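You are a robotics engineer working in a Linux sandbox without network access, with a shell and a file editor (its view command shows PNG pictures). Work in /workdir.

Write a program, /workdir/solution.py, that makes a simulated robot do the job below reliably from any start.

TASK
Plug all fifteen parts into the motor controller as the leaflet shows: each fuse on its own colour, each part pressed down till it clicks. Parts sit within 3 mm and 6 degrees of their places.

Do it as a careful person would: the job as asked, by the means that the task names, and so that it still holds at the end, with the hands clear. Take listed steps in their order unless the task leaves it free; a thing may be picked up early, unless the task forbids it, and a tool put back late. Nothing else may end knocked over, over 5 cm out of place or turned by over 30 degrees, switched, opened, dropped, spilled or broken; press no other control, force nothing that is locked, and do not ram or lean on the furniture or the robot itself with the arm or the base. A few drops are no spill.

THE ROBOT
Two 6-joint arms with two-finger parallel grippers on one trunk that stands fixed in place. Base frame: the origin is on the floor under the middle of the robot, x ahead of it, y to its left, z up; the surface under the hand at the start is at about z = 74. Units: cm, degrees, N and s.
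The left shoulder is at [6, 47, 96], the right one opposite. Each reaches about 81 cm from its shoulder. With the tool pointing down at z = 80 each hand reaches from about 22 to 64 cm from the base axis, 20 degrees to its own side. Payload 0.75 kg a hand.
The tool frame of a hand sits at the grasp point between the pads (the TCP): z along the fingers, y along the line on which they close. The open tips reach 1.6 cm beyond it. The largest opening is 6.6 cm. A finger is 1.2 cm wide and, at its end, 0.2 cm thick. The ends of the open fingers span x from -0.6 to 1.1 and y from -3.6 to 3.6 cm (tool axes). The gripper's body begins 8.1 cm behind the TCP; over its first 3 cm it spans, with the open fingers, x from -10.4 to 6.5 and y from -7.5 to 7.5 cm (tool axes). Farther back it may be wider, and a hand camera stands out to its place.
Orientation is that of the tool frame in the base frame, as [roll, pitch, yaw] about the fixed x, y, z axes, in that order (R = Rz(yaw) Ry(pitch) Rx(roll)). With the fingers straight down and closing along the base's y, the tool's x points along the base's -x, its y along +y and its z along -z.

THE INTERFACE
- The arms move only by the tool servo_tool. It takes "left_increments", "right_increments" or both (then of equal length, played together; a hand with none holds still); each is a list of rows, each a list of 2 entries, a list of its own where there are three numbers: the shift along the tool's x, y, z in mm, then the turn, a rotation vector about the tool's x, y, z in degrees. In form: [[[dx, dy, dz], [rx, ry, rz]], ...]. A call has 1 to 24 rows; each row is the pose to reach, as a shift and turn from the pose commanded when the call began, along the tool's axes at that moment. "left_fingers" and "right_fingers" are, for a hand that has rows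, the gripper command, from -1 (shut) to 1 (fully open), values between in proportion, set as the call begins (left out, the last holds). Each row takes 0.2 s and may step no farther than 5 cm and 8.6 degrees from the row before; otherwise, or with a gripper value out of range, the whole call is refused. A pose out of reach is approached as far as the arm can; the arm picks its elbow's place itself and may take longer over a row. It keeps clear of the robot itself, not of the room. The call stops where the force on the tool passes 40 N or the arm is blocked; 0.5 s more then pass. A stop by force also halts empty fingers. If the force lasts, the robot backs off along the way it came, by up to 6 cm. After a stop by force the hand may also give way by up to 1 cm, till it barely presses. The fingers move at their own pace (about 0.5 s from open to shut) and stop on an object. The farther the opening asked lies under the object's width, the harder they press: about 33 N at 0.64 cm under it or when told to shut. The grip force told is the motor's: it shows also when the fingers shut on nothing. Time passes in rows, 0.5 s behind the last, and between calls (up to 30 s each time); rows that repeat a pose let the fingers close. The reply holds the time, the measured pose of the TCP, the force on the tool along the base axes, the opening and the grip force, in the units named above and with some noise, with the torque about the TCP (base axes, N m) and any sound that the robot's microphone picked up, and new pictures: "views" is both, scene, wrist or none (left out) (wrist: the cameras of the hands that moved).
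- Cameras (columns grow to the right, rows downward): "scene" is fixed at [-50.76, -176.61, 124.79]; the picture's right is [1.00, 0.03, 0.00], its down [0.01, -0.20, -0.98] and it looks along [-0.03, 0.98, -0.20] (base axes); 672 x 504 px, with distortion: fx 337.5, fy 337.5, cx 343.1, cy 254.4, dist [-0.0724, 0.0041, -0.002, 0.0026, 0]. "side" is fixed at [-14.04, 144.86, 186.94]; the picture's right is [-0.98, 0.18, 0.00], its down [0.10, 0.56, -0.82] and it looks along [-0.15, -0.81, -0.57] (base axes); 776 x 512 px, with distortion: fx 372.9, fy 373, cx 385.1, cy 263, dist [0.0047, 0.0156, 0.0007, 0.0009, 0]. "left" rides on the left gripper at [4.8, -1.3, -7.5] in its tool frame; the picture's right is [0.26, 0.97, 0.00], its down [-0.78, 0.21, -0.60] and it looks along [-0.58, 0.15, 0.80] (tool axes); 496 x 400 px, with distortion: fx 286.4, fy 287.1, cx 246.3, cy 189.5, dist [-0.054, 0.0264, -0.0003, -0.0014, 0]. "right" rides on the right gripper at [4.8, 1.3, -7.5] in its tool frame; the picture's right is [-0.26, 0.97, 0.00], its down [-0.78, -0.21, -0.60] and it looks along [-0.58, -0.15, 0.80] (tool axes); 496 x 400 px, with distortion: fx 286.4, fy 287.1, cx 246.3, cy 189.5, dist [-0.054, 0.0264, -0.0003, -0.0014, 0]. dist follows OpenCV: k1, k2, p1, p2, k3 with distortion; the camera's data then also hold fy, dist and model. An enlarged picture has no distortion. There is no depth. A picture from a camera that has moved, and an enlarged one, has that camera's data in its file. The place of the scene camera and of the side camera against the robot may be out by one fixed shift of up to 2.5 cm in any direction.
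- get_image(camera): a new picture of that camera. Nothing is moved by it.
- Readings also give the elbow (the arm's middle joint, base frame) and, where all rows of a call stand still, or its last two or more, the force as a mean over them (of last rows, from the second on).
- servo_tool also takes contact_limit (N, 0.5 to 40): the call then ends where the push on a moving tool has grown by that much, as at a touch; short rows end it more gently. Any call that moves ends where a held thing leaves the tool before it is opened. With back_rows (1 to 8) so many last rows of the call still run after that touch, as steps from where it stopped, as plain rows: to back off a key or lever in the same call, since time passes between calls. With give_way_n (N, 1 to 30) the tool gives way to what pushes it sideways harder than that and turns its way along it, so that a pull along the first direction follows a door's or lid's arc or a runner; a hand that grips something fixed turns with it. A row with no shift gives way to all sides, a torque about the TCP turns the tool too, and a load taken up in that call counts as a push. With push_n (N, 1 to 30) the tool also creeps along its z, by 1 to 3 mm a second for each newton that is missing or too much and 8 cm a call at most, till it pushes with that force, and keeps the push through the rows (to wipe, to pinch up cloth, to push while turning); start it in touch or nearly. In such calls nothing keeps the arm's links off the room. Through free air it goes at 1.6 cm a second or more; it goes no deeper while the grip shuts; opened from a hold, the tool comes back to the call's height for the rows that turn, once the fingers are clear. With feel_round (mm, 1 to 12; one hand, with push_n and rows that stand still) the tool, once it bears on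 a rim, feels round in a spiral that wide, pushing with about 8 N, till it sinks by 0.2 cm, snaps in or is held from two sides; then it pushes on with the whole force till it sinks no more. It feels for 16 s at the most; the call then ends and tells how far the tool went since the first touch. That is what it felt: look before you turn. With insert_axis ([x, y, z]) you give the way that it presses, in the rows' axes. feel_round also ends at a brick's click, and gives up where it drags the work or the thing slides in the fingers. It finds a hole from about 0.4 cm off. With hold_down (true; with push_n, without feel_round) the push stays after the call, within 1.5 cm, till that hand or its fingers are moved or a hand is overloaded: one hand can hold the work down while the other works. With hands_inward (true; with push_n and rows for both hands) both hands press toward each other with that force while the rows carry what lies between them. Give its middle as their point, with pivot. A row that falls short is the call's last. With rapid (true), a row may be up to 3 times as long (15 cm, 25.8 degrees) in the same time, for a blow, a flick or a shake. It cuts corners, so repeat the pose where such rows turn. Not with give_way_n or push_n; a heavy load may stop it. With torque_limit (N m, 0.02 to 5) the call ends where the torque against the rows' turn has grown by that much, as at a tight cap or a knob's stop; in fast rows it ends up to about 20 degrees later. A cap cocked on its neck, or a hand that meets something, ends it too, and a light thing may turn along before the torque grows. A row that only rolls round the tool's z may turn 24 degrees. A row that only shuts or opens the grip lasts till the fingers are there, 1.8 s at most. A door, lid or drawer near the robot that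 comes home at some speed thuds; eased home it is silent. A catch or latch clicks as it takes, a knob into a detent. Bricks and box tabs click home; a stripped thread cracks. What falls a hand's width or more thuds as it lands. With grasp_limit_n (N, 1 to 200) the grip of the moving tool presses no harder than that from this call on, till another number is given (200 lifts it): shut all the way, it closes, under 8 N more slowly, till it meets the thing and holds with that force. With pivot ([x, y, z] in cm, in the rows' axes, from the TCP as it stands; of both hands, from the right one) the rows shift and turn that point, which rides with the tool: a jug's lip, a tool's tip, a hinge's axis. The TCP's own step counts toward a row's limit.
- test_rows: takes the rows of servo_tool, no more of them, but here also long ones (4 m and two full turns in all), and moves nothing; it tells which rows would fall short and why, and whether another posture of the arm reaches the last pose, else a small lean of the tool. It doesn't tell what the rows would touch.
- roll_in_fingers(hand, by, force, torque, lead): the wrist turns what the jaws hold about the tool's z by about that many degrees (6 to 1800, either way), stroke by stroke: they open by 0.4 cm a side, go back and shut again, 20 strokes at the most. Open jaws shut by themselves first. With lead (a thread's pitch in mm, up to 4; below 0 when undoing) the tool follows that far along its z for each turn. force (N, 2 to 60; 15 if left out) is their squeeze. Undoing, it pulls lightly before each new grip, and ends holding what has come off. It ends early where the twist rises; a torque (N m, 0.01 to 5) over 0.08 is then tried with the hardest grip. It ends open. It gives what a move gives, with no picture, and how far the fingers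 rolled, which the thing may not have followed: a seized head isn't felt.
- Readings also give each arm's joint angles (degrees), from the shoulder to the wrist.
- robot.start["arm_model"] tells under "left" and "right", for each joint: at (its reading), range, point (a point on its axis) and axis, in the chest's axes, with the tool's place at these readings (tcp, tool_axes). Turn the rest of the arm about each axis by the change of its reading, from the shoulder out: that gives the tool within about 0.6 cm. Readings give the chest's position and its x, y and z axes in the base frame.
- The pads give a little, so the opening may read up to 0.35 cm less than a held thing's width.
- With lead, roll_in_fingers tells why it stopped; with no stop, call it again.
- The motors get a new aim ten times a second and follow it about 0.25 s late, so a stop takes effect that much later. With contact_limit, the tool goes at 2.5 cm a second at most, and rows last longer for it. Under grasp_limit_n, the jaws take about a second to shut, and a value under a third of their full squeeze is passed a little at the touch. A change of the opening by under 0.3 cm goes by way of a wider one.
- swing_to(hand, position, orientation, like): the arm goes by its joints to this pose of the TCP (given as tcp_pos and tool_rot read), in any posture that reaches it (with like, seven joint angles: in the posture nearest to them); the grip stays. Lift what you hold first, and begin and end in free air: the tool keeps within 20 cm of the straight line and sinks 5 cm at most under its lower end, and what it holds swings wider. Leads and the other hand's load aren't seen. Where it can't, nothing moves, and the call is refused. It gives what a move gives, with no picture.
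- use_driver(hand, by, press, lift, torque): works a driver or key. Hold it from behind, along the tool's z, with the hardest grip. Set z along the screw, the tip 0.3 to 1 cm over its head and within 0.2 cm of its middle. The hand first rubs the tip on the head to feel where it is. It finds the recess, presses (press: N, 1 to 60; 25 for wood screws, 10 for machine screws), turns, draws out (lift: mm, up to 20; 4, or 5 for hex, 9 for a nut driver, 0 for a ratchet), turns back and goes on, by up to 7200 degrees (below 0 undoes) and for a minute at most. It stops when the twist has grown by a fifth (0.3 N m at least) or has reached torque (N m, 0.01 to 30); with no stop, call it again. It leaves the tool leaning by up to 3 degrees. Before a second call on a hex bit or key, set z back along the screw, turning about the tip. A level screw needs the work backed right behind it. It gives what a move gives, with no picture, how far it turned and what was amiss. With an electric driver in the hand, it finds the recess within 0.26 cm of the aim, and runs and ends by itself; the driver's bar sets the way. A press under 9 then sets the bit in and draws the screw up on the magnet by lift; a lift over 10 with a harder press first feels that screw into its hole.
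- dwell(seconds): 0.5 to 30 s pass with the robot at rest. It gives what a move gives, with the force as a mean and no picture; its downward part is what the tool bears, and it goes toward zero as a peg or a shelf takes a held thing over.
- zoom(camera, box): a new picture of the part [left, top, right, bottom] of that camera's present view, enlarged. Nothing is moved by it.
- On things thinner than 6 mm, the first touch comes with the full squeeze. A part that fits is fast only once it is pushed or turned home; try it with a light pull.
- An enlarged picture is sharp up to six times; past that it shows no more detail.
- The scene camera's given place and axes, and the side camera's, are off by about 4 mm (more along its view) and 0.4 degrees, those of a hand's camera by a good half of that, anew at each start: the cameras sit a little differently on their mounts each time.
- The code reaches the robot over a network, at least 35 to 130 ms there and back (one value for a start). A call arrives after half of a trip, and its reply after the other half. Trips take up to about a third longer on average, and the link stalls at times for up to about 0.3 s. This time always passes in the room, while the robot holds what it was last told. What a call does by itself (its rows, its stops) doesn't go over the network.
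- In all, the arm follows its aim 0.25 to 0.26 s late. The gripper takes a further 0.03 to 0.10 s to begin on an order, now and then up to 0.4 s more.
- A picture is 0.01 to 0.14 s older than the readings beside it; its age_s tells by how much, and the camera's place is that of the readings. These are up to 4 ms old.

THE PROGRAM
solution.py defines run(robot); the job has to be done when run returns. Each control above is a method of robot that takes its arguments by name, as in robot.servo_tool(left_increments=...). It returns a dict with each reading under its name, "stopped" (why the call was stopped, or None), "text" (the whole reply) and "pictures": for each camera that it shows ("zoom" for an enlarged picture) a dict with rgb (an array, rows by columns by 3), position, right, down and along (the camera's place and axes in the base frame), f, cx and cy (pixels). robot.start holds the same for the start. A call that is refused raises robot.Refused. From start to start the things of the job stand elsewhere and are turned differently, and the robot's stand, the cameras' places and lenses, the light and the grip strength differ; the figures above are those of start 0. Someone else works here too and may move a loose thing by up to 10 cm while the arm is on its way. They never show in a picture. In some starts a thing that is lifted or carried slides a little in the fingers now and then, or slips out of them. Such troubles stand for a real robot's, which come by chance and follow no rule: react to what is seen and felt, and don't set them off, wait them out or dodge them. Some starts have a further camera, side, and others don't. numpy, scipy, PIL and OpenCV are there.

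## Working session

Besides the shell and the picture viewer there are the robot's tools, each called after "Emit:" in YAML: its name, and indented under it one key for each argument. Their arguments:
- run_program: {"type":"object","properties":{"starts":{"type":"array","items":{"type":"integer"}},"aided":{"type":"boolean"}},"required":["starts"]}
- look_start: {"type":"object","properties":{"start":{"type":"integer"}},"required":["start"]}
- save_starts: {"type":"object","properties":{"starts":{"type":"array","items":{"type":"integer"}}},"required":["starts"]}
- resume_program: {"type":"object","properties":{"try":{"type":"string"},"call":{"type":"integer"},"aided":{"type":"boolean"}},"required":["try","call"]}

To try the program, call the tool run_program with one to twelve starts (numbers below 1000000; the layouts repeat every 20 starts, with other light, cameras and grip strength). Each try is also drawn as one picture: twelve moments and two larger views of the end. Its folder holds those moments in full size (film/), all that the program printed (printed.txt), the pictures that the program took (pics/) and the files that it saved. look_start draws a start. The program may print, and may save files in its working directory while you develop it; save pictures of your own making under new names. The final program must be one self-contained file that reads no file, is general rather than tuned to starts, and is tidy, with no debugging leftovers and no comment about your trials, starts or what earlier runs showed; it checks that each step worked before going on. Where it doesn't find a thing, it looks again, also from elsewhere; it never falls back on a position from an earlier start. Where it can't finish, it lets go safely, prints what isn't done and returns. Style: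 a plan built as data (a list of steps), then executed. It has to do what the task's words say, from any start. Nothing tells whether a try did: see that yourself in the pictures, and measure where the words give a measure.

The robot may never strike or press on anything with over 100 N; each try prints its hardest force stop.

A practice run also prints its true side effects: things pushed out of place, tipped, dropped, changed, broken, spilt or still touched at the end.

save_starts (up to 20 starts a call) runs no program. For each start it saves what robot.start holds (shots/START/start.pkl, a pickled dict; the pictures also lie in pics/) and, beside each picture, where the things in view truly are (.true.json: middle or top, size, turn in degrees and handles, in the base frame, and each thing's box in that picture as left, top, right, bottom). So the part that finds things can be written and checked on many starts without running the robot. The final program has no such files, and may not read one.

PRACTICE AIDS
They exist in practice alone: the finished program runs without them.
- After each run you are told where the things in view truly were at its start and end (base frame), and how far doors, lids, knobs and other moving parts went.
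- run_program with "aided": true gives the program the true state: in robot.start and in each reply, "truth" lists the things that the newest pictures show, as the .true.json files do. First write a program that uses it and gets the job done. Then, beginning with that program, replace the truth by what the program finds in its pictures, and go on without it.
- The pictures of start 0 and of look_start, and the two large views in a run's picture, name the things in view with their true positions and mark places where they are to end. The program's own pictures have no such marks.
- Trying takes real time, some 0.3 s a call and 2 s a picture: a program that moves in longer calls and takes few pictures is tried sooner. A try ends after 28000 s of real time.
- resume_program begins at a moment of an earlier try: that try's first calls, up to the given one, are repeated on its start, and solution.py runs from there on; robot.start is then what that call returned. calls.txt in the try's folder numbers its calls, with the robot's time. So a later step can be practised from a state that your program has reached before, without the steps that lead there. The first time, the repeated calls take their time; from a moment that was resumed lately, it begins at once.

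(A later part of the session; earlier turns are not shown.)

```bash
cd /workdir && cat src/g_work.py
```

```text
# ---------------------------------------------------------------------------
# Skills
# ---------------------------------------------------------------------------

TRAVEL_Z = 5.0
CLOSE, WIDE = 10.5, 25.0
FAINTLY_SEEN, SEEN, CLEARLY_SEEN = -0.2, 0.03, 0.12
SEARCH_PLACES = (2, 24), (2, 8), (-12, 24), (-12, 8), (-24, 8)
LIGHT_TOUCH = 2.5
TUGS = (0.5, 4), (0.3, 5), (0.1, 7), (0.5, 5), (0.1, 9), (0.3, 9), (0.1, 11)
PRESSES = 10, 17, 21, 25, 28, 31
GRIPPED = spread((0.2, 0.1, 0.2), 0.5)
SLIPPED = spread((0.3, 0.1, 0.3), (6, 10, 5))
SLIP_TURNS = ((0, 0), (0, 10), (0, -10), (7, 0), (-7, 0), (0, 22), (0, -22),
              (8, 12), (-8, 12), (8, -12), (-8, -12), (0, 38), (0, -38))


def slips(hand):
    """Where a held part may be, the likeliest first, and how far to search from there.

    It may have slid a little, stayed put while the fingers slid along it, or turned between them.
    """
    for guess in (hand.held(), hand.last_seen, hand.part.seat):
        if guess is not None and length(difference(guess, hand.held())[:3]) < 1.5:
            yield guess, (12, 6, 3)
    pivot = pose(hand.tool()[:3, :3], apply(hand.held(), hand.part.kind.middle))
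    for roll, lean in SLIP_TURNS:
        yield pivot @ turn("x", roll) @ turn("y", lean) @ inverse(pivot) @ hand.held(), (50, 12, 6, 3)


class Worker:
    """Both hands at the bench."""

    def __init__(self, robot):
        self.link = Link(robot)
        self.hands = [Hand(self.link, side) for side in ("left", "right")]
        self.bench = Bench(self.hands)
        self.tries_with_grasp, self.troubled, self.doubts = 0, False, []

    def other(self, hand):
        return self.hands[hand is self.hands[0]]

    def holder(self):
        return next((hand for hand in self.hands if hand.part), None)

    # Moving about

    def lifted(self, hand, tool):
        """A pose raised until the hand and what it holds pass over everything."""
        points = hand_points(FULL_OPENING)[0]
        if hand.part:
            points = np.vstack([points, apply(hand.in_hand, hand.part.kind.shape.points)])
        return hand.within_reach(shift(z=max(0, TRAVEL_Z - apply(tool, points)[:, 2].min())) @ tool)

    def travel(self, hand, goal, opening=None):
        """Go up, across and down to a pose."""
        start = hand.tool()
        legs = [(self.lifted(hand, start), 10), (self.lifted(hand, goal), 18), (goal, 7)]
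        legs = [leg for leg, (before, _) in zip(legs, [(start, 0)] + legs) if length(difference(leg[0], before)) > 0.01]
        hand.move(*(leg[0] for leg in legs), speed=[leg[1] for leg in legs], opening=opening)

    def stand_aside(self, hand):
        goal = self.bench.tray @ shift(-12, hand.sign * 26, 10) @ pointing(-hand.sign * 45, 20)
        if length(difference(goal, hand.tool())) > 2:
            self.travel(hand, goal)

    # Looking

    def register(self, hand, view):
        """Find from a view where the hand is. If it does not fit, the camera's whole picture is tried first."""
        if not self.bench.register(hand, view):
            hand.calibration.loosen(0.5)
            if not self.bench.register(hand, hand.picture(), 90):
                raise Trouble(f"the {hand.side} camera does not see the kit where it was")
            self.bench.register(hand, view, 12)
        return view

    def look(self, hand, at=None, span=WIDE):
        return self.register(hand, hand.picture(at, span))

    def survey(self, at, span):
        """Two views of a place from different sides, by the hand on whose side it lies."""
        hand, views = self.hands[int(at[1] < 0)], []
        self.bench.go_by_nearest(at)
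        self.stand_aside(self.other(hand))
        x, y, _ = hand.outward(at)
        for distance, aside, highest in ((31, 25, 55), (27, -15, 42)):
            goals = [hand.viewpoint(at, distance, np.arctan2(y, x) / DEG + hand.sign * aside, elevation)
                     for elevation in range(highest, 20, -4)]
            self.travel(hand, hand.easiest(goals), FULL_OPENING)
            view = self.look(hand, at, max(span, WIDE))
            if span < WIDE:
                view = hand.picture(at, span)
                view.foreground = self.bench.fingers()
            views.append(view)
        return views

    def free_hands(self):
        for hand in self.hands:
            hand.move(shift(38, hand.sign * 30, 100) @ DOWN, opening=FULL_OPENING)
            hand.synchronise()

    def find_kit(self, side):
        """Find the main board with one hand's camera, and learn from it how that arm truly moves."""
        hand = self.hands[side == "right"]
        hand.calibration = Calibration(hand.chain, np.eye(4))
        for x, y, z in ((43, 4, 100), (40, 0, 100), (46, 10, 100), (34, -4, 100), (36, 14, 106)):
            hand.move(shift(x, hand.sign * y, z) @ pointing(-hand.sign * 15, 12))
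            view = hand.picture()
            find_mount(hand, view)
            if first_calibration(hand, view):
                break
        else:
            raise Trouble("the main board is not to be seen")
        self.bench.register(hand, view, 12)
        for y, distance, azimuth, elevation in ((6, 27, 0, 50), (3, 21, 50, 32), (8, 19, 0, 30)):
            hand.move(hand.viewpoint([0, hand.sign * y, 0], distance, -hand.sign * azimuth, elevation))
            if not self.bench.register(hand, hand.picture(), 24):
                self.look(hand)
        self.stand_aside(hand)

    def find_parts(self):
        """Look over both pads, and then wherever else it takes."""
        for x, y, *_ in PADS[::-1]:
            views = self.survey(apply(self.bench.tray, [x - 1, y, 0]), WIDE + 2)
            for kind in self.bench.missing():
                sighting = self.bench.find(kind, views)
                if sighting.merit > CLEARLY_SEEN:
                    self.bench.parts.append(Part(kind, sighting.pose))
        self.search_for_missing()

    def search_for_missing(self):
        for kind in self.bench.missing():
            self.search(kind)

    def search(self, kind):
        """Look for a part, first where it was last, then all over the kit and round it."""
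        places = [apply(self.bench.tray, [x, side * y, 0]) for x, y in SEARCH_PLACES for side in (-1, 1)]
        last = self.bench.last_places.get(kind)
        if last is not None:
            places = [last] + sorted(places, key=lambda place: length(place - last))
        for place in places:
            sighting = self.bench.find(kind, self.survey(place, WIDE), anyhow=True)
            if sighting.merit > FAINTLY_SEEN:
                sighting = self.bench.find(kind, self.survey(apply(sighting.pose, kind.middle), CLOSE), anyhow=True)
                if sighting.merit > CLEARLY_SEEN:
                    return self.bench.add_stray(kind, sighting.pose)
        raise Trouble(f"a {kind.name} is nowhere to be seen")

    def locate(self, part, views):
        """Fit a standing part's pose anew. Tells whether it shows."""
        guesses = [(part.pose, 14), (part.pose, 40)] + [(part.seat, 6)] * bool(part.socket)
        sighting = max((self.bench.sight(part.kind, guess, views, spread(0.3, 4), part, reaches=(reach, 10, 4))
                        for guess, reach in guesses), key=lambda each: each.merit)
        if sighting.merit > SEEN:
            part.pose = sighting.pose
        return sighting.merit > SEEN

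    def review(self, socket):
        """Have a close look at what is in a socket already. If it has come out, it is sought anew."""
        part = self.bench.part_in(socket)
        if part and not self.locate(part, self.survey(part.middle(), CLOSE)):
            part.clicked = False
            self.bench.forget(part)

    def look_over_board(self):
        """Note the sockets whose parts do not look home."""
        self.doubts = []
        for y in (6, -6):
            views = self.survey(np.array([0.0, y, 0]), WIDE)
            for part in [part for part in self.bench.parts if part.socket.y * y > 0]:
                sighting = self.bench.sight(part.kind, part.pose, views, spread(0.1, 1), part)
                if sighting.merit < SEEN or length(difference(sighting.pose, part.seat)[:3]) > SEATED_WITHIN:
                    self.doubts.append(part.socket.name)

    def inspect(self, hand):
        """Find with both cameras how the part sits in the hand. Gives how far its foot was from where it was thought."""
        kind, watcher = hand.part.kind, self.other(hand)
        if not hand.holds():
            raise Trouble(f"the {kind.name} has left the fingers")
        before = hand.held()
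        at = apply(before, [0, 0, 0.3])
        views = [each.picture(at, CLOSE) for each in (hand, watcher)]
        for each, view in zip((hand, watcher), views):
            each.calibration.loosen(0.03)
            self.register(each, view)
        axes = hand.tool()[:3, :3]
        best = self.bench.sight(kind, hand.held(), views, GRIPPED, axes=axes, reaches=(12, 6, 3))
        for guess, reaches in slips(hand):
            sighting = self.bench.sight(kind, guess, views, SLIPPED, axes=axes, reaches=reaches)
            if sighting.merit > best.merit + 0.03:
                best = sighting
            if best.edges > 0.57:
                break
        if best.edges < 0.4:
            raise Trouble(f"the {kind.name} sits wrongly in the fingers")
        hand.last_seen = unspun(kind, best.pose, before)
        hand.in_hand = inverse(hand.tool()) @ hand.last_seen
        return length(difference(best.pose, before)[:3])

    # Handling

    def grip(self, grasp, part):
        """Come down on a part by sight, and take hold of it."""
        hand, kind = grasp.hand, part.kind
        ground = self.bench.surface(part.middle())
        freedom = IN_FOAM if part.pose[2, 3] < ground - 0.4 else ON_SURFACE
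        self.bench.go_by_nearest(part.middle())
        self.stand_aside(self.other(hand))
        self.travel(hand, shift(z=2.5) @ part.pose @ grasp.tool, grasp.width + grasp.leeway.room)
        for span, least_merit, height in ((WIDE, SEEN, 0.8), (14.5, FAINTLY_SEEN, 0)):
            view = self.look(hand, part.middle(), span)
            sighting = self.bench.sight(kind, part.pose, [view], freedom, part, reaches=(30, 10, 4))
            if sighting.merit < least_merit and sighting.edges < 0.5:
                self.bench.forget(part)
                raise Trouble(f"the {kind.name} is not where it was")
            part.pose = sighting.pose
            goal = part.pose @ grasp.tool
            hand.move(shift(z=height) @ goal, speed=4)
        for _ in range(2):
            if np.all(np.abs(difference(goal, hand.tool())[:3]) < [0.2, 0.15, 0.2]):
                break
            hand.move(goal, speed=3)
        if not hand.squeeze() or abs(hand.reading("opening") - grasp.width) > 0.35:
            self.bench.forget(part)
            raise Trouble(f"the fingers did not take the {kind.name}")
        in_hand = inverse(hand.tool()) @ part.pose
        across = apply(in_hand, grasp.points)[:, 1]
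        hand.in_hand = shift(y=-(across.min() + across.max()) / 2) @ in_hand
        hand.part, hand.band, hand.last_seen = part, grasp.band, part.pose
        part.pose, self.tries_with_grasp = None, 0

    def pull_up(self, hand, height):
        """Draw the part up in short tugs: a soft arm whose aim runs far ahead pulls askew, and the pins bind."""
        part, goal = hand.part, hand.tool()[2, 3] + height
        for each in self.hands:
            each.calibration.loosen(0.05)
        with suppress(Trouble):
            for lead, force in TUGS:
                hand.move(hand.within_reach(shift(z=lead) @ hand.tool()), speed=3 * lead, force=force * UP)
                if hand.tool()[2, 3] > goal:
                    return
        self.let_go(hand)
        self.bench.forget(part)
        raise Trouble(f"the {part.kind.name} did not come up")

    def watch(self, hand, place):
        """Set the other hand's camera on a place at which this hand holds its part."""
        watcher = self.other(hand)
        goals = [watcher.viewpoint(apply(place, UP / 2), 25 + back, -watcher.sign * 68, 28 - back / 2) for back in range(9)]
        self.travel(watcher, watcher.easiest(goals), FULL_OPENING)
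        self.look(watcher, place[:3, 3])
        self.inspect(hand)

    def bring(self, hand, place):
        self.bench.go_by(BOARD)
        self.stand_aside(self.other(hand))
        self.travel(hand, shift(z=1.4) @ place @ inverse(hand.in_hand))
        self.watch(hand, place)

    def hover(self, hand, place):
        """Hold the part just above a place and a little short of it, till the pictures agree with the readings."""
        for _ in range(4):
            hand.carry(shift(*(0.55 * UP - 0.15 * hand.outward(place[:3, 3]))) @ place, speed=3)
            if self.inspect(hand) < 0.2:
                break

    def let_go(self, hand):
        """Take the load off the part, ease the grip, open and rise."""
        part = hand.part
        load = 1 if part.socket else -2
        hand.press([load] * 2)
        hand.press([load], grasp_limit_n=1)
        part.pose, hand.part, hand.in_hand = hand.held(), None, None
        hand.press([load] * 2, opening=hand.reading("opening") + FINGER_ROOM)
        hand.move(shift(z=2.5) @ hand.tool(), speed=5)

    def release(self, hand):
        """Let go of the part and see how it stands. If it seems to lean in its socket, see it from more sides."""
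        part = hand.part
        self.let_go(hand)
        for each in self.hands:
            each.calibration.loosen(0.05)
        views = [self.look(each, part.middle(), CLOSE) for each in self.hands]
        if not self.locate(part, views):
            self.bench.forget(part)
            raise Trouble(f"the {part.kind.name} did not stay as it was put")
        if part.clicked and not part.sits():
            self.locate(part, views + self.survey(part.middle(), CLOSE))

    def set_down(self, hand, place):
        self.bring(hand, place)
        self.hover(hand, place)
        hand.carry(shift(z=-0.15) @ place, speed=1.5)
        self.release(hand)

    def lay_down(self, hand):
        """Put the part beside the board just as it is held, and have it sought anew."""
        part = hand.part
        attitude = pose((pointing(-hand.sign * 30, 25) @ hand.in_hand)[:3, :3])
        place = self.bench.resting(part.kind, self.bench.free_spot(part), attitude)
        self.bench.go_by(BOARD)
        self.stand_aside(self.other(hand))
        self.travel(hand, place @ inverse(hand.in_hand))
        self.let_go(hand)
        self.bench.forget(part)

    def insert(self, hand, socket, seat):
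        part = hand.part
        mouth = shift(z=part.kind.depth) @ seat
        self.bring(hand, mouth)
        for _ in range(5):
            self.hover(hand, mouth)
            if not (Hold(hand).is_square() and hand.reaches(seat @ inverse(hand.in_hand))):
                raise Trouble(f"the {part.kind.name} has turned in the fingers")
            if self.enter(hand, mouth):
                self.press_home(hand, socket, seat)
            if part.socket:
                return self.release(hand)
            hand.press([0])
            self.pull_up(hand, mouth[2, 3] + 0.2 - hand.held()[2, 3])
        raise Trouble(f"the {part.kind.name} does not go into {socket.name}")

    def enter(self, hand, mouth):
        """Land the part lightly on its socket and stroke it across the slot. Tells whether it has dropped in."""
        hand.carry(shift(*(-0.1 * UP - 0.06 * hand.outward(mouth[:3, 3]))) @ mouth, speed=1.5)
        if length(difference(mouth, hand.held())[:2]) > 0.28:
            return False
        stroke, push, rows = np.zeros(3), np.zeros(3), 1
        for _ in range(5):
            hand.slide(stroke, push - LIGHT_TOUCH * UP, rows)
            self.inspect(hand)
            way = difference(mouth, hand.held())[:3]
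            off, sunk = length(way[:2]), way[2]
            if sunk > 0.25 or off > 0.32:
                return off < 0.2
            if sunk > 0.08 and off < 0.1:
                break
            along = unit(way * [1, 1, 0])
            stroke, push, rows = (off + 0.06) * along, 1.5 * along, 3
        return off < 0.12

    def press_home(self, hand, socket, seat):
        """Press harder and harder while the part stays straight, till it clicks.

        Each press ends eased off, since nothing is heard between two calls.
        """
        part, clicks, times_down = hand.part, self.link.clicks, 0
        for force in PRESSES:
            try:
                hand.press([force] * 4 + [0.6 * force])
            finally:
                if self.link.clicks > clicks:
                    part.socket, part.seat, part.clicked = socket, seat, True
            if part.clicked:
                hand.press([min(force, 21)] * 2 + [10])
                self.inspect(hand)
                return self.straighten(hand)
            self.inspect(hand)
            way = difference(hand.held(), seat)
            if way[2] < 0.45 and length(way[:2]) < 0.2:
                part.socket, part.seat = socket, seat
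            elif length(way[:2]) > 0.25 or length(way[3:]) > 10 * DEG:
                return
            times_down += way[2] < 0.13
            if times_down > 1 and force > 25:
                break
        if part.socket and way[2] < 0.2:
            self.try_by_pull(hand)

    def try_by_pull(self, hand):
        """The part looks home, but no click was heard: see whether its socket holds it against a light pull."""
        part = hand.part
        hand.press([0])
        hand.move(shift(z=0.3) @ hand.tool(), speed=1, force=3 * UP)
        self.inspect(hand)
        part.clicked = difference(hand.held(), part.seat)[2] < 0.2
        if part.clicked:
            return hand.press([20, 20, 10])
        part.socket = None
        self.pull_up(hand, part.kind.depth)
        self.lay_down(hand)
        raise Trouble(f"the {part.kind.name} did not hold")

    def straighten(self, hand):
        """Set a part upright that leans in its socket."""
        upright = pose(hand.part.seat[:3, :3], hand.held()[:3, 3])
        if length(difference(upright, hand.held())) > 2 * DEG:
            hand.carry(upright, speed=1, force=-6 * UP)

    def settle(self, part):
        """Take a new grip on a part that sticks in its socket, set it upright and press it down."""
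        options = grasps_at(self.hands, part.kind, part.pose)
        grasp = best_move(self.bench, part, part.pose, options, part.seat, True).grasp
        if not grasp:
            raise Trouble(f"there is no way to get at the {part.kind.name}")
        hand = grasp.hand
        self.grip(grasp, part)
        part.settlings += 1
        self.watch(hand, part.seat)
        self.straighten(hand)
        if part.clicked:
            hand.press([16] * 3)
        else:
            self.press_home(hand, part.socket, part.seat)
        self.release(hand)

    def pick(self, socket):
        """Take up a part for a socket, one that lies about before one that is packed. Gives where it goes next."""
        part = max((part for part in self.bench.parts if part.kind is socket.kind and not part.socket),
                   key=lambda part: (self.bench.surface(part.middle()) != PAD_Z, part.pose[1, 3]))
        for leeway in (ROOMY, TIGHT, CRAMPED):
            move = next_move(self.bench, part, grasps_at(self.hands, part.kind, part.pose, leeway), socket)
            if move.grasp:
                self.grip(move.grasp, part)
                self.pull_up(move.grasp.hand, 0.85)
                return move
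        self.bench.forget(part)
        raise Trouble(f"there is no way to take the {part.kind.name}")

    def plug_in(self, name):
        socket = SOCKETS[name]
        self.review(socket)
        for _ in range(7):
            self.search_for_missing()
            hand, part = self.holder(), self.bench.part_in(socket)
            if part:
                if part.clicked and part.sits():
                    return
                self.settle(part)
                continue
            if hand:
                self.tries_with_grasp += 1
                options = [(0, Hold(hand))] if self.tries_with_grasp < 4 else []
                move = next_move(self.bench, hand.part, options, socket, self.tries_with_grasp < 2)
            else:
                move = self.pick(socket)
            if move.plugging:
                self.insert(move.grasp.hand, socket, move.place)
            elif move.grasp:
                self.set_down(move.grasp.hand, move.place)
            else:
                self.lay_down(hand)
        raise Trouble(f"no part sits right in {name} yet")

    def recover(self):
        """After a trouble: get both hands into free air, and see where the board is."""
        for hand in self.hands:
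            if hand.part and not hand.holds():
                hand.part.pose = hand.held()
                self.bench.forget(hand.part)
                hand.part = hand.in_hand = None
            if hand.part and hand.part.socket:
                self.let_go(hand)
            elif hand.part:
                self.pull_up(hand, 1.2)
            else:
                hand.press([-2, -2], opening=hand.reading("opening") + 1)
            hand.move(self.lifted(hand, hand.tool()), speed=6)
            hand.synchronise()
        if self.bench.landmark:
            hand = self.other(self.holder())
            self.bench.go_by(BOARD)
            self.stand_aside(self.other(hand))
            self.travel(hand, hand.viewpoint(self.bench.tray[:3, 3], 38, -hand.sign * 35, 45), FULL_OPENING)
            self.bench.follow_board(hand.picture())

    def clear_doubts(self):
        while self.doubts:
            self.plug_in(self.doubts[0])
            self.doubts.pop(0)

    def withdraw(self):
        """Put down what is still held, and take both hands clear."""
        if self.holder():
            self.lay_down(self.holder())
        if self.bench.landmark:
            for hand in self.hands:
                self.stand_aside(hand)
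```

```bash
cd /workdir && cat src/e_world.py
```

```text
# ---------------------------------------------------------------------------
# What is known of the bench
# ---------------------------------------------------------------------------

BOARD_ABOVE_FLOOR = 76.4
SEATED_WITHIN, UPRIGHT_WITHIN = 0.25, 5
SEARCH_AREA = -7, 0, 54, 72
ON_SURFACE = spread((0.4, 0.4, 0.02), (0.3, 0.3, 6))
FALLEN = spread(0.4, 12)
IN_FOAM = spread((0.4, 0.4, 0.02), (0.3, 0.3, 0.4))


@dataclass(eq=False)
class Part:
    """A part that has been seen. It has no pose while it is held, and a socket and a seat once it sticks in."""
    kind: Kind
    pose: np.ndarray
    strayed: bool = False
    socket: Socket = None
    seat: np.ndarray = None
    clicked: bool = False
    settlings: int = 0

    def sits(self):
        """Whether the part looks home. A lean that stays after setting it upright is more likely an error of sight."""
        way = difference(self.seat, self.pose)
        return length(way[:3]) < SEATED_WITHIN and length(way[3:]) < (UPRIGHT_WITHIN + min(self.settlings, 3)) * DEG

    def middle(self):
        return apply(self.pose, self.kind.middle)


@dataclass
class Sighting:
    """A part's pose as fitted to pictures: how well its edges match, and how ill its colours."""
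    pose: np.ndarray
    edges: float = 0.0
    misfit: float = UNLIKE

    @property
    def merit(self):
        return self.edges - self.misfit / UNLIKE


def rectangles(view, mask, z, size):
    """Poses of the level patches in a mask that may be rectangles of a size, the likeliest first."""
    mask = cv2.morphologyEx(mask.astype(np.uint8), cv2.MORPH_OPEN, np.ones((3, 3)))
    mask = cv2.morphologyEx(mask, cv2.MORPH_CLOSE, np.ones((5, 5)))
    found = []
    for outline in cv2.findContours(mask, cv2.RETR_EXTERNAL, cv2.CHAIN_APPROX_SIMPLE)[0]:
        middle, sides, angle = cv2.minAreaRect(view.on_level(outline[:, 0], z)[:, :2].astype(np.float32))
        for sides, yaw in ((sides, angle), (sides[::-1], angle + 90)):
            misfit = np.abs(np.divide(sides, size) - 1).max()
            if misfit < 0.3:
                found.append((misfit, shift(*middle) @ turn("z", (yaw + 90) % 180 - 90)))
    return [frame for _, frame in sorted(found, key=lambda entry: entry[0])]


def hues(view):
    """The shares of red, green and blue at each pixel."""
    rgb = view.smooth + 8
    return np.moveaxis(rgb / rgb.sum(-1, keepdims=True), -1, 0)


def find_mount(hand, view):
    """Correct the camera's place on the hand by the outline of the fingers."""
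    scene = hand.fingers() + [(BACKDROP, view.camera)]
    fit = align([(view, scene)], [0, 1], view.camera, spread(0.15, 0.1), (24, 14, 5), 4)
    if fit.score > 0.4:
        view.camera = inverse(fit.motion) @ view.camera
        hand.mount = inverse(hand.tool()) @ view.camera


def find_board(view, z, moving, fixed, freedom):
    """The board's pose at about a height, or None. Some items move with the board, and some are fixed."""
    red, green, blue = hues(view)
    trials = [(0.55, None)]
    for frame in rectangles(view, green > np.maximum(red, blue) + 0.06, z, BOARD_SIZE)[:2]:
        for yaw in (0, 180):
            board = frame @ shift(z=z) @ turn("z", yaw)
            scene = [(shape, board @ place) for shape, place in moving] + fixed
            fit = align([(view, scene)], range(len(moving)), board, freedom, (24, 12, 6, 3), 3)
            trials.append((fit.score, fit.motion @ board))
    return max(trials, key=lambda trial: trial[0])[1]


def first_calibration(hand, view):
    """Set up a hand's calibration from a view that was taken in the robot's frame. Tells whether the board shows."""
    board = find_board(view, BOARD_ABOVE_FLOOR, [(BOARD, np.eye(4)), (TRAY, np.eye(4))], hand.fingers(), spread(2, 4))
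    if board is not None:
        seen = inverse(board) @ hand.tool()
        hand.calibration = Calibration(hand.chain, shift(*board[:2, 3], BOARD_ABOVE_FLOOR) @ turn("z", heading(board)))
        hand.calibration.update(hand.angles(), seen, spread(0.7, 0.9))
    return board is not None


def attitudes(kind):
    """Rotations about 22 degrees apart that cover all the ways in which a part can lie."""
    ups = []
    for up in unit(np.array([np.subtract(corner, 2) for corner in np.ndindex(5, 5, 5) if corner != (2, 2, 2)])):
        if all(apply(turn("z", twin), up) @ other < 0.98 for other in ups for twin in kind.twins):
            ups.append(up)
    tips = [pose(Rotation.align_vectors([UP], [up])[0].as_matrix()) for up in ups]
    return [turn("z", yaw) @ tip for tip in tips for yaw in np.arange(0, 360, 22.5)]


def unspun(kind, found, before):
    """A knob's turn about its own axis does not show, so it is taken to be as before."""
    return found @ turn("z", -heading(inverse(before) @ found)) if kind is KNOB else found


class ColourMatch:
    """How much better than the known scene each of a part's colours explains each pixel of a view."""

    def __init__(self, bench, kind, view):
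        self.bench, self.kind, self.view = bench, kind, view
        items = bench.items()
        drawing = Drawing(view, items + view.foreground)
        seen, misfit = tones(view.smooth), drawing.misfit()
        strange = np.where(np.isnan(misfit), np.minimum(unlikeness(seen, tones(drawing.lit(GREY))), 5), misfit)
        in_sight = drawing.face < drawing.offsets[len(items)]
        colours = {colour for _, paint in kind.faces if paint for colour in paint}
        self.gains = {colour: np.float32(strange - unlikeness(seen, tones(drawing.lit(colour)))) * in_sight
                      for colour in colours}

    def spots(self):
        """The places of the patches that have the part's own colour, the clearest first."""
        view = self.view
        evidence = np.maximum(np.maximum(*(self.gains[colour] for colour in self.kind.paint)) - 2, 0)
        evidence = cv2.morphologyEx(evidence, cv2.MORPH_OPEN, np.ones((3, 3)))
        size = 0.5 * self.kind.radius * view.f / length(view.on_level(view.centre, 0) - view.camera[:3, 3])
        evidence = cv2.GaussianBlur(evidence, (0, 0), size) - 2 * cv2.GaussianBlur(evidence, (0, 0), 3 * size)
        rows, columns = np.nonzero((evidence == cv2.dilate(evidence, np.ones((9, 9)))) & (evidence > 0.05))
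        pixels = np.c_[columns, rows][np.argsort(-evidence[rows, columns])]
        spots = view.on_level(pixels, self.bench.surface(view.on_level(pixels, 0))[:, None] + 0.5)
        return spots[view.inside(pixels, 3) & within(spots, SEARCH_AREA)]

    def slide(self, guess):
        """Shift a pose along the level to where its colours fit best. Gives the gain and the pose."""
        view, middle = self.view, apply(guess, self.kind.middle)
        faces = Drawing(view, [(self.kind.shape, guess)]).face
        left, top, width, height = cv2.boundingRect((faces >= 0).astype(np.uint8))
        if not width:
            return 0.0, guess
        faces = faces[top:top + height, left:left + width]
        lightness = self.kind.shape.lightness(guess)
        colours = [paint and paint[round(light)] for (_, paint), light in zip(self.kind.faces, lightness)] + [None]
        total = sum(cv2.matchTemplate(gain, np.float32([each == colour for each in colours])[faces], cv2.TM_CCORR)
                    for colour, gain in self.gains.items())
        _, best, _, corner = cv2.minMaxLoc(total)
        return best, shift(*(view.on_level(view.project(middle) + corner - [left, top], middle[2]) - middle)) @ guess


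def slide_in_space(matches, guess):
    """Shift a pose to where its colours fit best in all the views of some matches. Gives the gain and the pose."""
    total, stiffness, pull = 1.0, np.zeros((3, 3)), np.zeros(3)
    for match in matches:
        gain, slid = match.slide(guess)
        ray = unit(apply(slid, match.kind.middle) - match.view.camera[:3, 3])
        across = max(gain, 0) * (np.eye(3) - np.outer(ray, ray))
        total, stiffness, pull = total + max(gain, 0), stiffness + across, pull + across @ (slid - guess)[:3, 3]
    return total, shift(*np.linalg.solve(stiffness + 0.003 * total * np.eye(3), pull)) @ guess


class Bench:
    """The kit and its parts. The board can slide on the tray, so the hands go by one of them at a time."""

    def __init__(self, hands):
        self.hands, self.parts, self.last_places = hands, [], {}
        self.tray = np.eye(4)
        self.landmark, self.calibrations = None, {}

    def go_by(self, landmark):
        """Take the board or the tray as the frame of all poses. Each hand has a calibration for either."""
        self.landmark = landmark
        for hand in self.hands:
            hand.calibration = self.calibrations.setdefault((hand, landmark), deepcopy(hand.calibration))

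    def go_by_nearest(self, point):
        self.go_by(TRAY if np.any(np.abs(point[:2]) > [15, 14]) else BOARD)

    def follow_board(self, view):
        """Find the board afresh. If it has been moved, the frame of all poses goes along."""
        plugged = [(part.kind.shape, part.pose) for part in self.standing() if part.socket]
        board = find_board(view, 0, [(BOARD, np.eye(4))] + plugged, [(TRAY, self.tray)] + self.fingers(),
                           spread((2, 2, 0.2), (0.4, 0.4, 4)))
        if board is None or (length(board[:2, 3]) < 0.6 and abs(heading(board)) < 2):
            return
        change = inverse(shift(*board[:2, 3]) @ turn("z", heading(board)))
        self.tray = change @ self.tray
        for part in self.standing():
            if not part.socket:
                part.pose = change @ part.pose
        for calibration in self.calibrations.values():
            calibration.reframe(change)
            calibration.loosen(0.3)

    def missing(self):
        """The kinds of the parts whose places are not known, the largest first."""
        kinds = [socket.kind for socket in SOCKETS.values()]
        for part in self.parts:
            kinds.remove(part.kind)
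        return sorted(kinds, key=lambda kind: -kind.radius)

    def add_stray(self, kind, found):
        """Note a part that had to be sought. It may turn out to stick in a socket."""
        part = Part(kind, found, strayed=True)
        for socket in SOCKETS.values():
            if socket.kind is kind and not self.part_in(socket):
                seats = [socket.seat @ turn("z", twin) for twin in kind.twins]
                seat = min(seats, key=lambda each: length(difference(found, each)))
                way = difference(found, seat)
                if length(way[:2]) < 0.3 and way[2] < kind.depth - 0.3 and length(way[3:]) < 15 * DEG:
                    part.socket, part.seat = socket, seat
        self.parts.append(part)

    def forget(self, part):
        """Have a part sought anew, unless it has clicked."""
        if not part.clicked:
            self.last_places[part.kind] = part.middle() * [1, 1, 0]
            self.parts.remove(part)

    def part_in(self, socket):
        return next((part for part in self.parts if part.socket is socket), None)

    def standing(self, without=None):
        return [part for part in self.parts if part is not without and part.pose is not None]

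    def items(self, without=None):
        return [(BOARD, np.eye(4)), (TRAY, self.tray)] + [(part.kind.shape, part.pose) for part in self.standing(without)]

    def fingers(self):
        return [item for hand in self.hands for item in hand.fingers()]

    def surface(self, points):
        """The height of the board, a pad, the mat or the table under points."""
        height = np.full(np.shape(points)[:-1], TABLE_Z)
        for area, z in [(MAT, MAT_Z)] + [(pad, PAD_Z) for pad in PADS]:
            height[within(apply(inverse(self.tray), points), area)] = z
        height[within(points, (0, 0, *BOARD_SIZE))] = 0
        return height

    def resting(self, kind, spot, attitude):
        """The pose of a part that lies in some attitude with its middle over a spot."""
        z = self.surface(spot) - apply(attitude, kind.shape.points)[:, 2].min()
        return shift(*(spot - apply(attitude, kind.middle))[:2], z) @ attitude

    def is_possible(self, kind, place):
        """Whether a part that is not yet known can be at a place: not inside the board, nor where its like stands."""
        points, middle = apply(place, kind.shape.points), apply(place, kind.middle)
        is_sunk = np.any(within(points, (0, 0, *np.subtract(BOARD_SIZE, 0.4))) & (points[:, 2] < -0.5))
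        return not is_sunk and all(length(part.middle() - middle) > 1.2 for part in self.standing() if part.kind is kind)

    def free_spot(self, part):
        """A level and free place beside the board, as near as may be to the middle of its front."""
        spots = [np.array([x, y, 0.0]) for x in range(-11, -21, -1) for y in range(-8, 9, 2)]
        for spot in sorted(spots, key=length):
            is_level = np.ptp(self.surface(level(circle(*spot[:2], 5), 0))) == 0
            if is_level and all(length(other.middle() - spot) > 4.5 for other in self.standing(part)):
                return spot
        raise Trouble("there is no room beside the board")

    def gaps(self, points, without=None):
        """How far points are from the sockets, from the parts and from what lies under them."""
        gaps = points[:, 2] - self.surface(points)
        for shape, frame in [(socket.shape, np.eye(4)) for socket in SOCKETS.values()] + self.items(without)[2:]:
            local = apply(inverse(frame), points)
            gaps = np.minimum(gaps, np.maximum(shape.low - local, local - shape.high).max(1) - 0.1)
        return gaps

    def register(self, hand, view, reach=50):
        """Find from a view where the hand is, and teach its calibration. Tells whether the view fits."""
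        angles = hand.angles()
        freedom = hand.calibration.predict(angles)
        tool = hand.tool()
        view.camera = tool @ hand.mount
        scene = self.items() + self.fingers() + [(each.part.kind.shape, each.held()) for each in self.hands if each.part]
        movers = [i for i, shape in enumerate((BOARD, TRAY)) if self.landmark in (None, shape)]
        fit = align([(view, scene)], movers, tool, freedom, (reach, 12, 4))
        if fit.score > 0.45:
            hand.calibration.update(angles, inverse(fit.motion) @ tool, np.linalg.inv(fit.information))
            view.camera = hand.tool() @ hand.mount
        view.foreground = self.fingers()
        return fit.score > 0.45 or fit.points < 60

    def sight(self, kind, guess, views, freedom, without=None, axes=None, reaches=(10, 4)):
        """Fit a part's pose to views, from a guess."""
        middle = apply(guess, kind.middle)
        crops = [view.around(middle, kind.radius + 1) for view in views]
        others = self.items(without)
        scenes = [(crop, [(kind.shape, guess)] + others + crop.foreground) for crop in crops if crop]
        if not scenes:
            return Sighting(guess)
        fit = align(scenes, [0], pose(axes, middle), freedom, reaches, 3)
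        found = unspun(kind, fit.motion @ guess, guess)
        drawings = [Drawing(crop, [(kind.shape, found)] + items[1:]) for crop, items in scenes]
        misfits = np.concatenate([drawing.misfit()[drawing.mask(0)] for drawing in drawings])
        misfits = misfits[~np.isnan(misfits)]
        return Sighting(found, fit.score, misfits.mean()) if len(misfits) > 25 else Sighting(guess)

    def guesses(self, kind, spot, views, anyhow):
        """Poses, each with its freedom, in which a part may be at a spot that the first view shows."""
        crops = [view.around(spot, 2 * kind.radius) for view in views]
        matches = [ColourMatch(self, kind, crop.shrunk(min(90 / max(crop.width, crop.height), 1)))
                   for crop in crops if crop]
        if self.surface(spot) == PAD_Z:
            yield matches[0].slide(pose(self.tray[:3, :3], (*spot[:2], PAD_Z - kind.in_foam)))[1], IN_FOAM
        if anyhow:
            slid = [slide_in_space(matches, self.resting(kind, spot, attitude)) for attitude in attitudes(kind)]
            for _, guess in sorted(slid, key=lambda entry: -entry[0])[:12]:
                yield guess, FALLEN

    def find(self, kind, views, anyhow=False):
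        """The best sighting of a part that is not yet known: as packed in the foam, or lying anyhow."""
        best = Sighting(None)
        for views in (views, views[::-1]):
            for spot in ColourMatch(self, kind, views[0]).spots()[:3]:
                for guess, freedom in self.guesses(kind, spot, views, anyhow):
                    sighting = self.sight(kind, guess, views, freedom)
                    if sighting.merit > best.merit and self.is_possible(kind, sighting.pose):
                        best = sighting
                if best.merit > 0.4:
                    return best
        return best
```

```bash
cd /workdir && cat dev/state.py dev/harness.py dev/mk.sh dev/sum.sh; cat /tmp/t5.py
```

```text
exec(open('/workdir/dev/lib.py').read())
import zlib
def worker_at(run,upto):
    cache='/tmp/state_%s_%d.pkl'%(run.replace('/','_'),upto)
    if not os.path.exists(cache): os.system('cp solution.py /tmp/keep.py; python3 dev/mkresume.py %s %d dev/r1.py; cp /tmp/keep.py solution.py'%(run,upto))
    S=pickle.loads(zlib.decompress(open(cache,'rb').read()))
    class R: start=S['start']
    w=Worker(R); b=w.bench; w.link.readings=dict(S['readings']); kinds={s.kind.name:s.kind for s in SOCKETS.values()}
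    b.tray=S['tray']; b.parts=[Part(**dict({k:v for k,v in p.items() if k in Part.__dataclass_fields__},kind=kinds[p['kind']],socket=SOCKETS.get(p['socket']))) for p in S['parts']]
    for h,s in zip(w.hands,S['hands']):
        vars(h).update(s); h.part=None if s['part'] is None else b.parts[s['part']]
        for l in ('BOARD','TRAY'):
            if (h.side,l) in S['cals']: c=b.calibrations[h,globals()[l]]=Calibration(h.chain,np.eye(4)); vars(c).update(S['cals'][h.side,l])
    b.go_by(BOARD); return w


# ---- development harness ----
import pickle, time, traceback, builtins
np.set_printoptions(precision=2, suppress=True, linewidth=220)
LOG=[]; NOTES=[]; OUT=['out.txt']; HOOK={}
def print(*a,**k):
    if OUT[0]:
        with open(OUT[0],'a') as f: builtins.print(*a,file=f,**k)
        if OUT[0]=='out.txt' and str(a[0]).startswith(('Not done','All fif')): builtins.print(str(a[0])[:80])
class Spy:
    def __init__(s, robot): s._r=robot; s.start=robot.start; s.Refused=robot.Refused; LOG.append(('start',{},robot.start))
    def __getattr__(s, name):
        def call(**k):
            r=getattr(s._r,name)(**k); keep=dict(r)
            if name=='zoom': keep['pictures']={'zoom':{a:b for a,b in r['pictures']['zoom'].items() if a!='rgb'}}
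            LOG.append((name,k,keep))
            extra=[l for l in r['text'].split('\n') if l and not l.startswith(('t:','left_','right_','chest','truth')) and 'joints allow' not in l and 'f, cx' not in l and '.png' not in l and 'stops so far' not in l]
            if (extra and name!='zoom') or r['stopped'] or 'heard' in r: print('   #',len(LOG)-1,name,'t',r.get('t'),'|',' / '.join(extra)[:400])
            return r
        return call
def note(**k): NOTES.append(dict(k,call=len(LOG)-1))
def tw(t): return np.r_[t[:3],np.asarray(t[3:])/DEG]
def wrap(owner,name,after=None,before=None):
    inner=getattr(owner,name) if owner else globals()[name]
    def outer(*a,**k):
        b=before(*a,**k) if before else None
        r=inner(*a,**k)
        if after: after(r,b,*a,**k)
        if name in HOOK: HOOK[name](r,b,*a,**k)
        return r
    setattr(owner,name,outer) if owner else globals().__setitem__(name,outer)
LAST={}
def N(): return len(LOG)-1
def state(h): return f"F {h.reading('wrist_force')} op {h.reading('opening')} {h.reading('grip_force')}"
wrap(None,'align',lambda r,b,*a,**k:LAST.update(fit=r))
wrap(Hand,'move',lambda r,b,h,*g,**k:print(N(),'  move',h.side[0],h.tool()[:3,3],'miss',tw(difference(h.tool(),g[-1])),state(h),*(['held',tw(to_twist(h.held()))] if h.part else [])))
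wrap(Hand,'press',lambda r,b,h,f,*a,**k:print(N(),'  press',h.side[0],f[0],k,'went',tw(difference(h.tool(),b)),state(h),*(['held',tw(to_twist(h.held()))] if h.part else [])),lambda h,f,**k:LAST.update(force=f[0]) or h.tool())
wrap(Bench,'register',lambda r,b,s,h,v,*a,**k:print(N(),'  reg',h.side[0],'%.2f'%LAST['fit'].score,LAST['fit'].points,tw(difference(h.tool(),b)),'' if r else 'REG-FAILED'),lambda s,h,*a,**k:h.tool())
wrap(Bench,'sight',lambda r,b,s,kind,guess,*a,**k:print(N(),'  sight',kind.name,'%.2f %.1f'%(r.edges,r.misfit),LAST['fit'].points,'at',tw(to_twist(r.pose)),'by',tw(difference(r.pose,guess))))
wrap(None,'find_board',lambda r,b,*a:print(N(),'board',r is not None and tw(to_twist(r))))
wrap(Worker,'lay_down',lambda r,b,w,h:print(N(),'LAID DOWN'))
wrap(None,'next_move',lambda r,b,bench,part,o,s,*a:r.grasp and print(N(),'==',s.name,'t',round(bench.hands[0].link.readings['t']),r.grasp.hand.side[0],r.grasp.yaw,r.grasp.tilt,'held' if part.pose is None else np.round(part.pose[:2,3]),'->','seat' if r.plugging else 'mat',np.round(turn_vector(r.place)/DEG),'c%.0f'%r.cost))
wrap(Bench,'find',lambda r,b,s,k,*a,**kw:print(N(),' find',k.name,kw,'%.2f'%r.merit,r.pose is not None and tw(to_twist(r.pose))))
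def rel(h,p):
    o=h.outward(p[:3,3]); v=difference(h.held(),p); return 'mm %s rot %s'%(np.round(np.array([o,np.cross(UP,o),UP])@v[:3]*10,1),np.round(v[3:]/DEG,1))
wrap(Hand,'slide',lambda r,b,h,w,f,*a,**k:print(N(),'  slide',h.side[0],w,'went',tw(difference(h.tool(),b)),state(h)),lambda h,*a,**k:h.tool())
wrap(Worker,'bring',None,lambda w,h,p:LAST.update(place=p))
wrap(Worker,'inspect',lambda r,b,w,h:print(N(),' > seen',rel(h,LAST['place']),'slip',np.round(tw(difference(h.in_hand,b))*[10,10,10,1,1,1],1)),lambda w,h:h.in_hand)
wrap(Worker,'enter',lambda r,b,w,h,m:print(N(),' entered',r,rel(h,m)))
wrap(Worker,'press_home',lambda r,b,w,h,k,s:print(N(),' home',h.part.clicked,'' if w.link.clicks>b else 'SILENT',LAST['force']),lambda w,*a:w.link.clicks)
wrap(Worker,'release',lambda r,p,w,h:print(N(),' released',np.round(tw(difference(p.pose,p.seat if p.socket else LAST['place']))*[10,10,10,1,1,1],1)),lambda w,h:h.part)
def which(robot):
    K={(27.7, 8.06, 108.31, 31.53, -15.89, 107.46): 0, (34.35, 69.55, 102.63, 30.41, -73.74, 102.05): 1, (42.4, 75.99, 99.48, 35.09, -22.66, 107.68): 2, (34.09, 8.96, 102.63, 31.27, -16.36, 105.0): 3, (39.23, 13.95, 96.23, 36.95, -19.35, 101.86): 4, (32.46, 13.97, 103.16, 30.51, -73.77, 105.88): 5, (33.84, 9.76, 104.55, 30.44, -73.66, 100.59): 6, (34.44, 69.61, 105.35, 36.92, -19.41, 100.75): 7, (34.51, 69.59, 105.3, 30.94, -17.06, 105.74): 8, (28.12, 6.63, 108.41, 36.11, -20.98, 104.68): 9, (34.36, 69.51, 103.05, 30.41, -73.68, 100.59): 10, (34.46, 69.56, 104.83, 31.23, -16.59, 109.31): 11, (42.29, 75.87, 95.64, 35.58, -21.78, 104.33): 12, (34.32, 7.89, 99.51, 36.85, -19.55, 102.54): 13, (28.08, 6.54, 106.65, 31.76, -15.39, 106.81): 14, (32.6, 13.67, 105.9, 34.88, -22.94, 103.07): 15, (34.2, 8.61, 103.88, 36.7, -19.83, 104.17): 16, (34.21, 8.64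, 103.29, 30.79, -17.35, 107.68): 17, (34.21, 8.46, 99.38, 35.35, -22.12, 106.05): 18, (32.98, 12.65, 105.45, 31.25, -16.45, 106.93): 19}
    return K[min(K,key=lambda k:length(np.subtract(k,list(robot.start['left_tcp_pos'])+list(robot.start['right_tcp_pos']))))]
experiment=globals().get('run')
def run(robot):
    t0=time.time()
    try: experiment(Spy(robot))
    except Exception: print(traceback.format_exc()); builtins.print(traceback.format_exc()[-300:])
    builtins.print('calls',len(LOG),'real',round(time.time()-t0),'cpu',round(time.process_time()),'clicks',sum('snap' in str(r.get('heard')) for _,_,r in LOG))
    pickle.dump((LOG,NOTES),open('log.pkl','wb'))
#!/bin/bash
cd /workdir; cat src/[a-z]_*.py dev/harness.py "$@" > solution.py; python3 -m py_compile solution.py && rm -rf __pycache__
#!/bin/bash
# short account of runs
exec python3 /workdir/dev/sum.py "$@"
import re,glob,numpy as np
np.set_printoptions(precision=2,suppress=True,linewidth=200)
num=lambda s:np.array([float(x) for x in re.findall(r'-?\d+\.?\d*',s)])
G={}
for f in sorted(glob.glob('/workdir/runs/03[789]_start*/out.txt')):
    L=[l for l in open(f) if ' reg ' not in l and ' sight ' not in l]; n=0
    for i,l in enumerate(L):
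        m=re.match(r'(\d+) == (.*) t \d+ (\w) (\S+) (\S+) .* -> (\w+) (\[.*\])',l)
        if m: key=(m[2],m[3],m[6],re.sub(' +','',m[7]))
        if 'press' in l and ' -2 {}' in l and key[2]=='mat' and 'move' in L[i-1]:
            n+=1
            if n>6: break
            miss=num(L[i-1].split('miss')[1])[:3]; went=[num(x.split('went')[1])[:3] for x in L[i:i+3]]
            G.setdefault(key,[]).append(np.r_[miss[2],num(L[i-1].split(' F ')[1])[2],[w[2] for w in went],np.linalg.norm(sum(went)[:2])])
for k,v in G.items():
    v=np.array(v); print(k,len(v),'\n  min',v.min(0),'med',np.median(v,0),'max',v.max(0))
```

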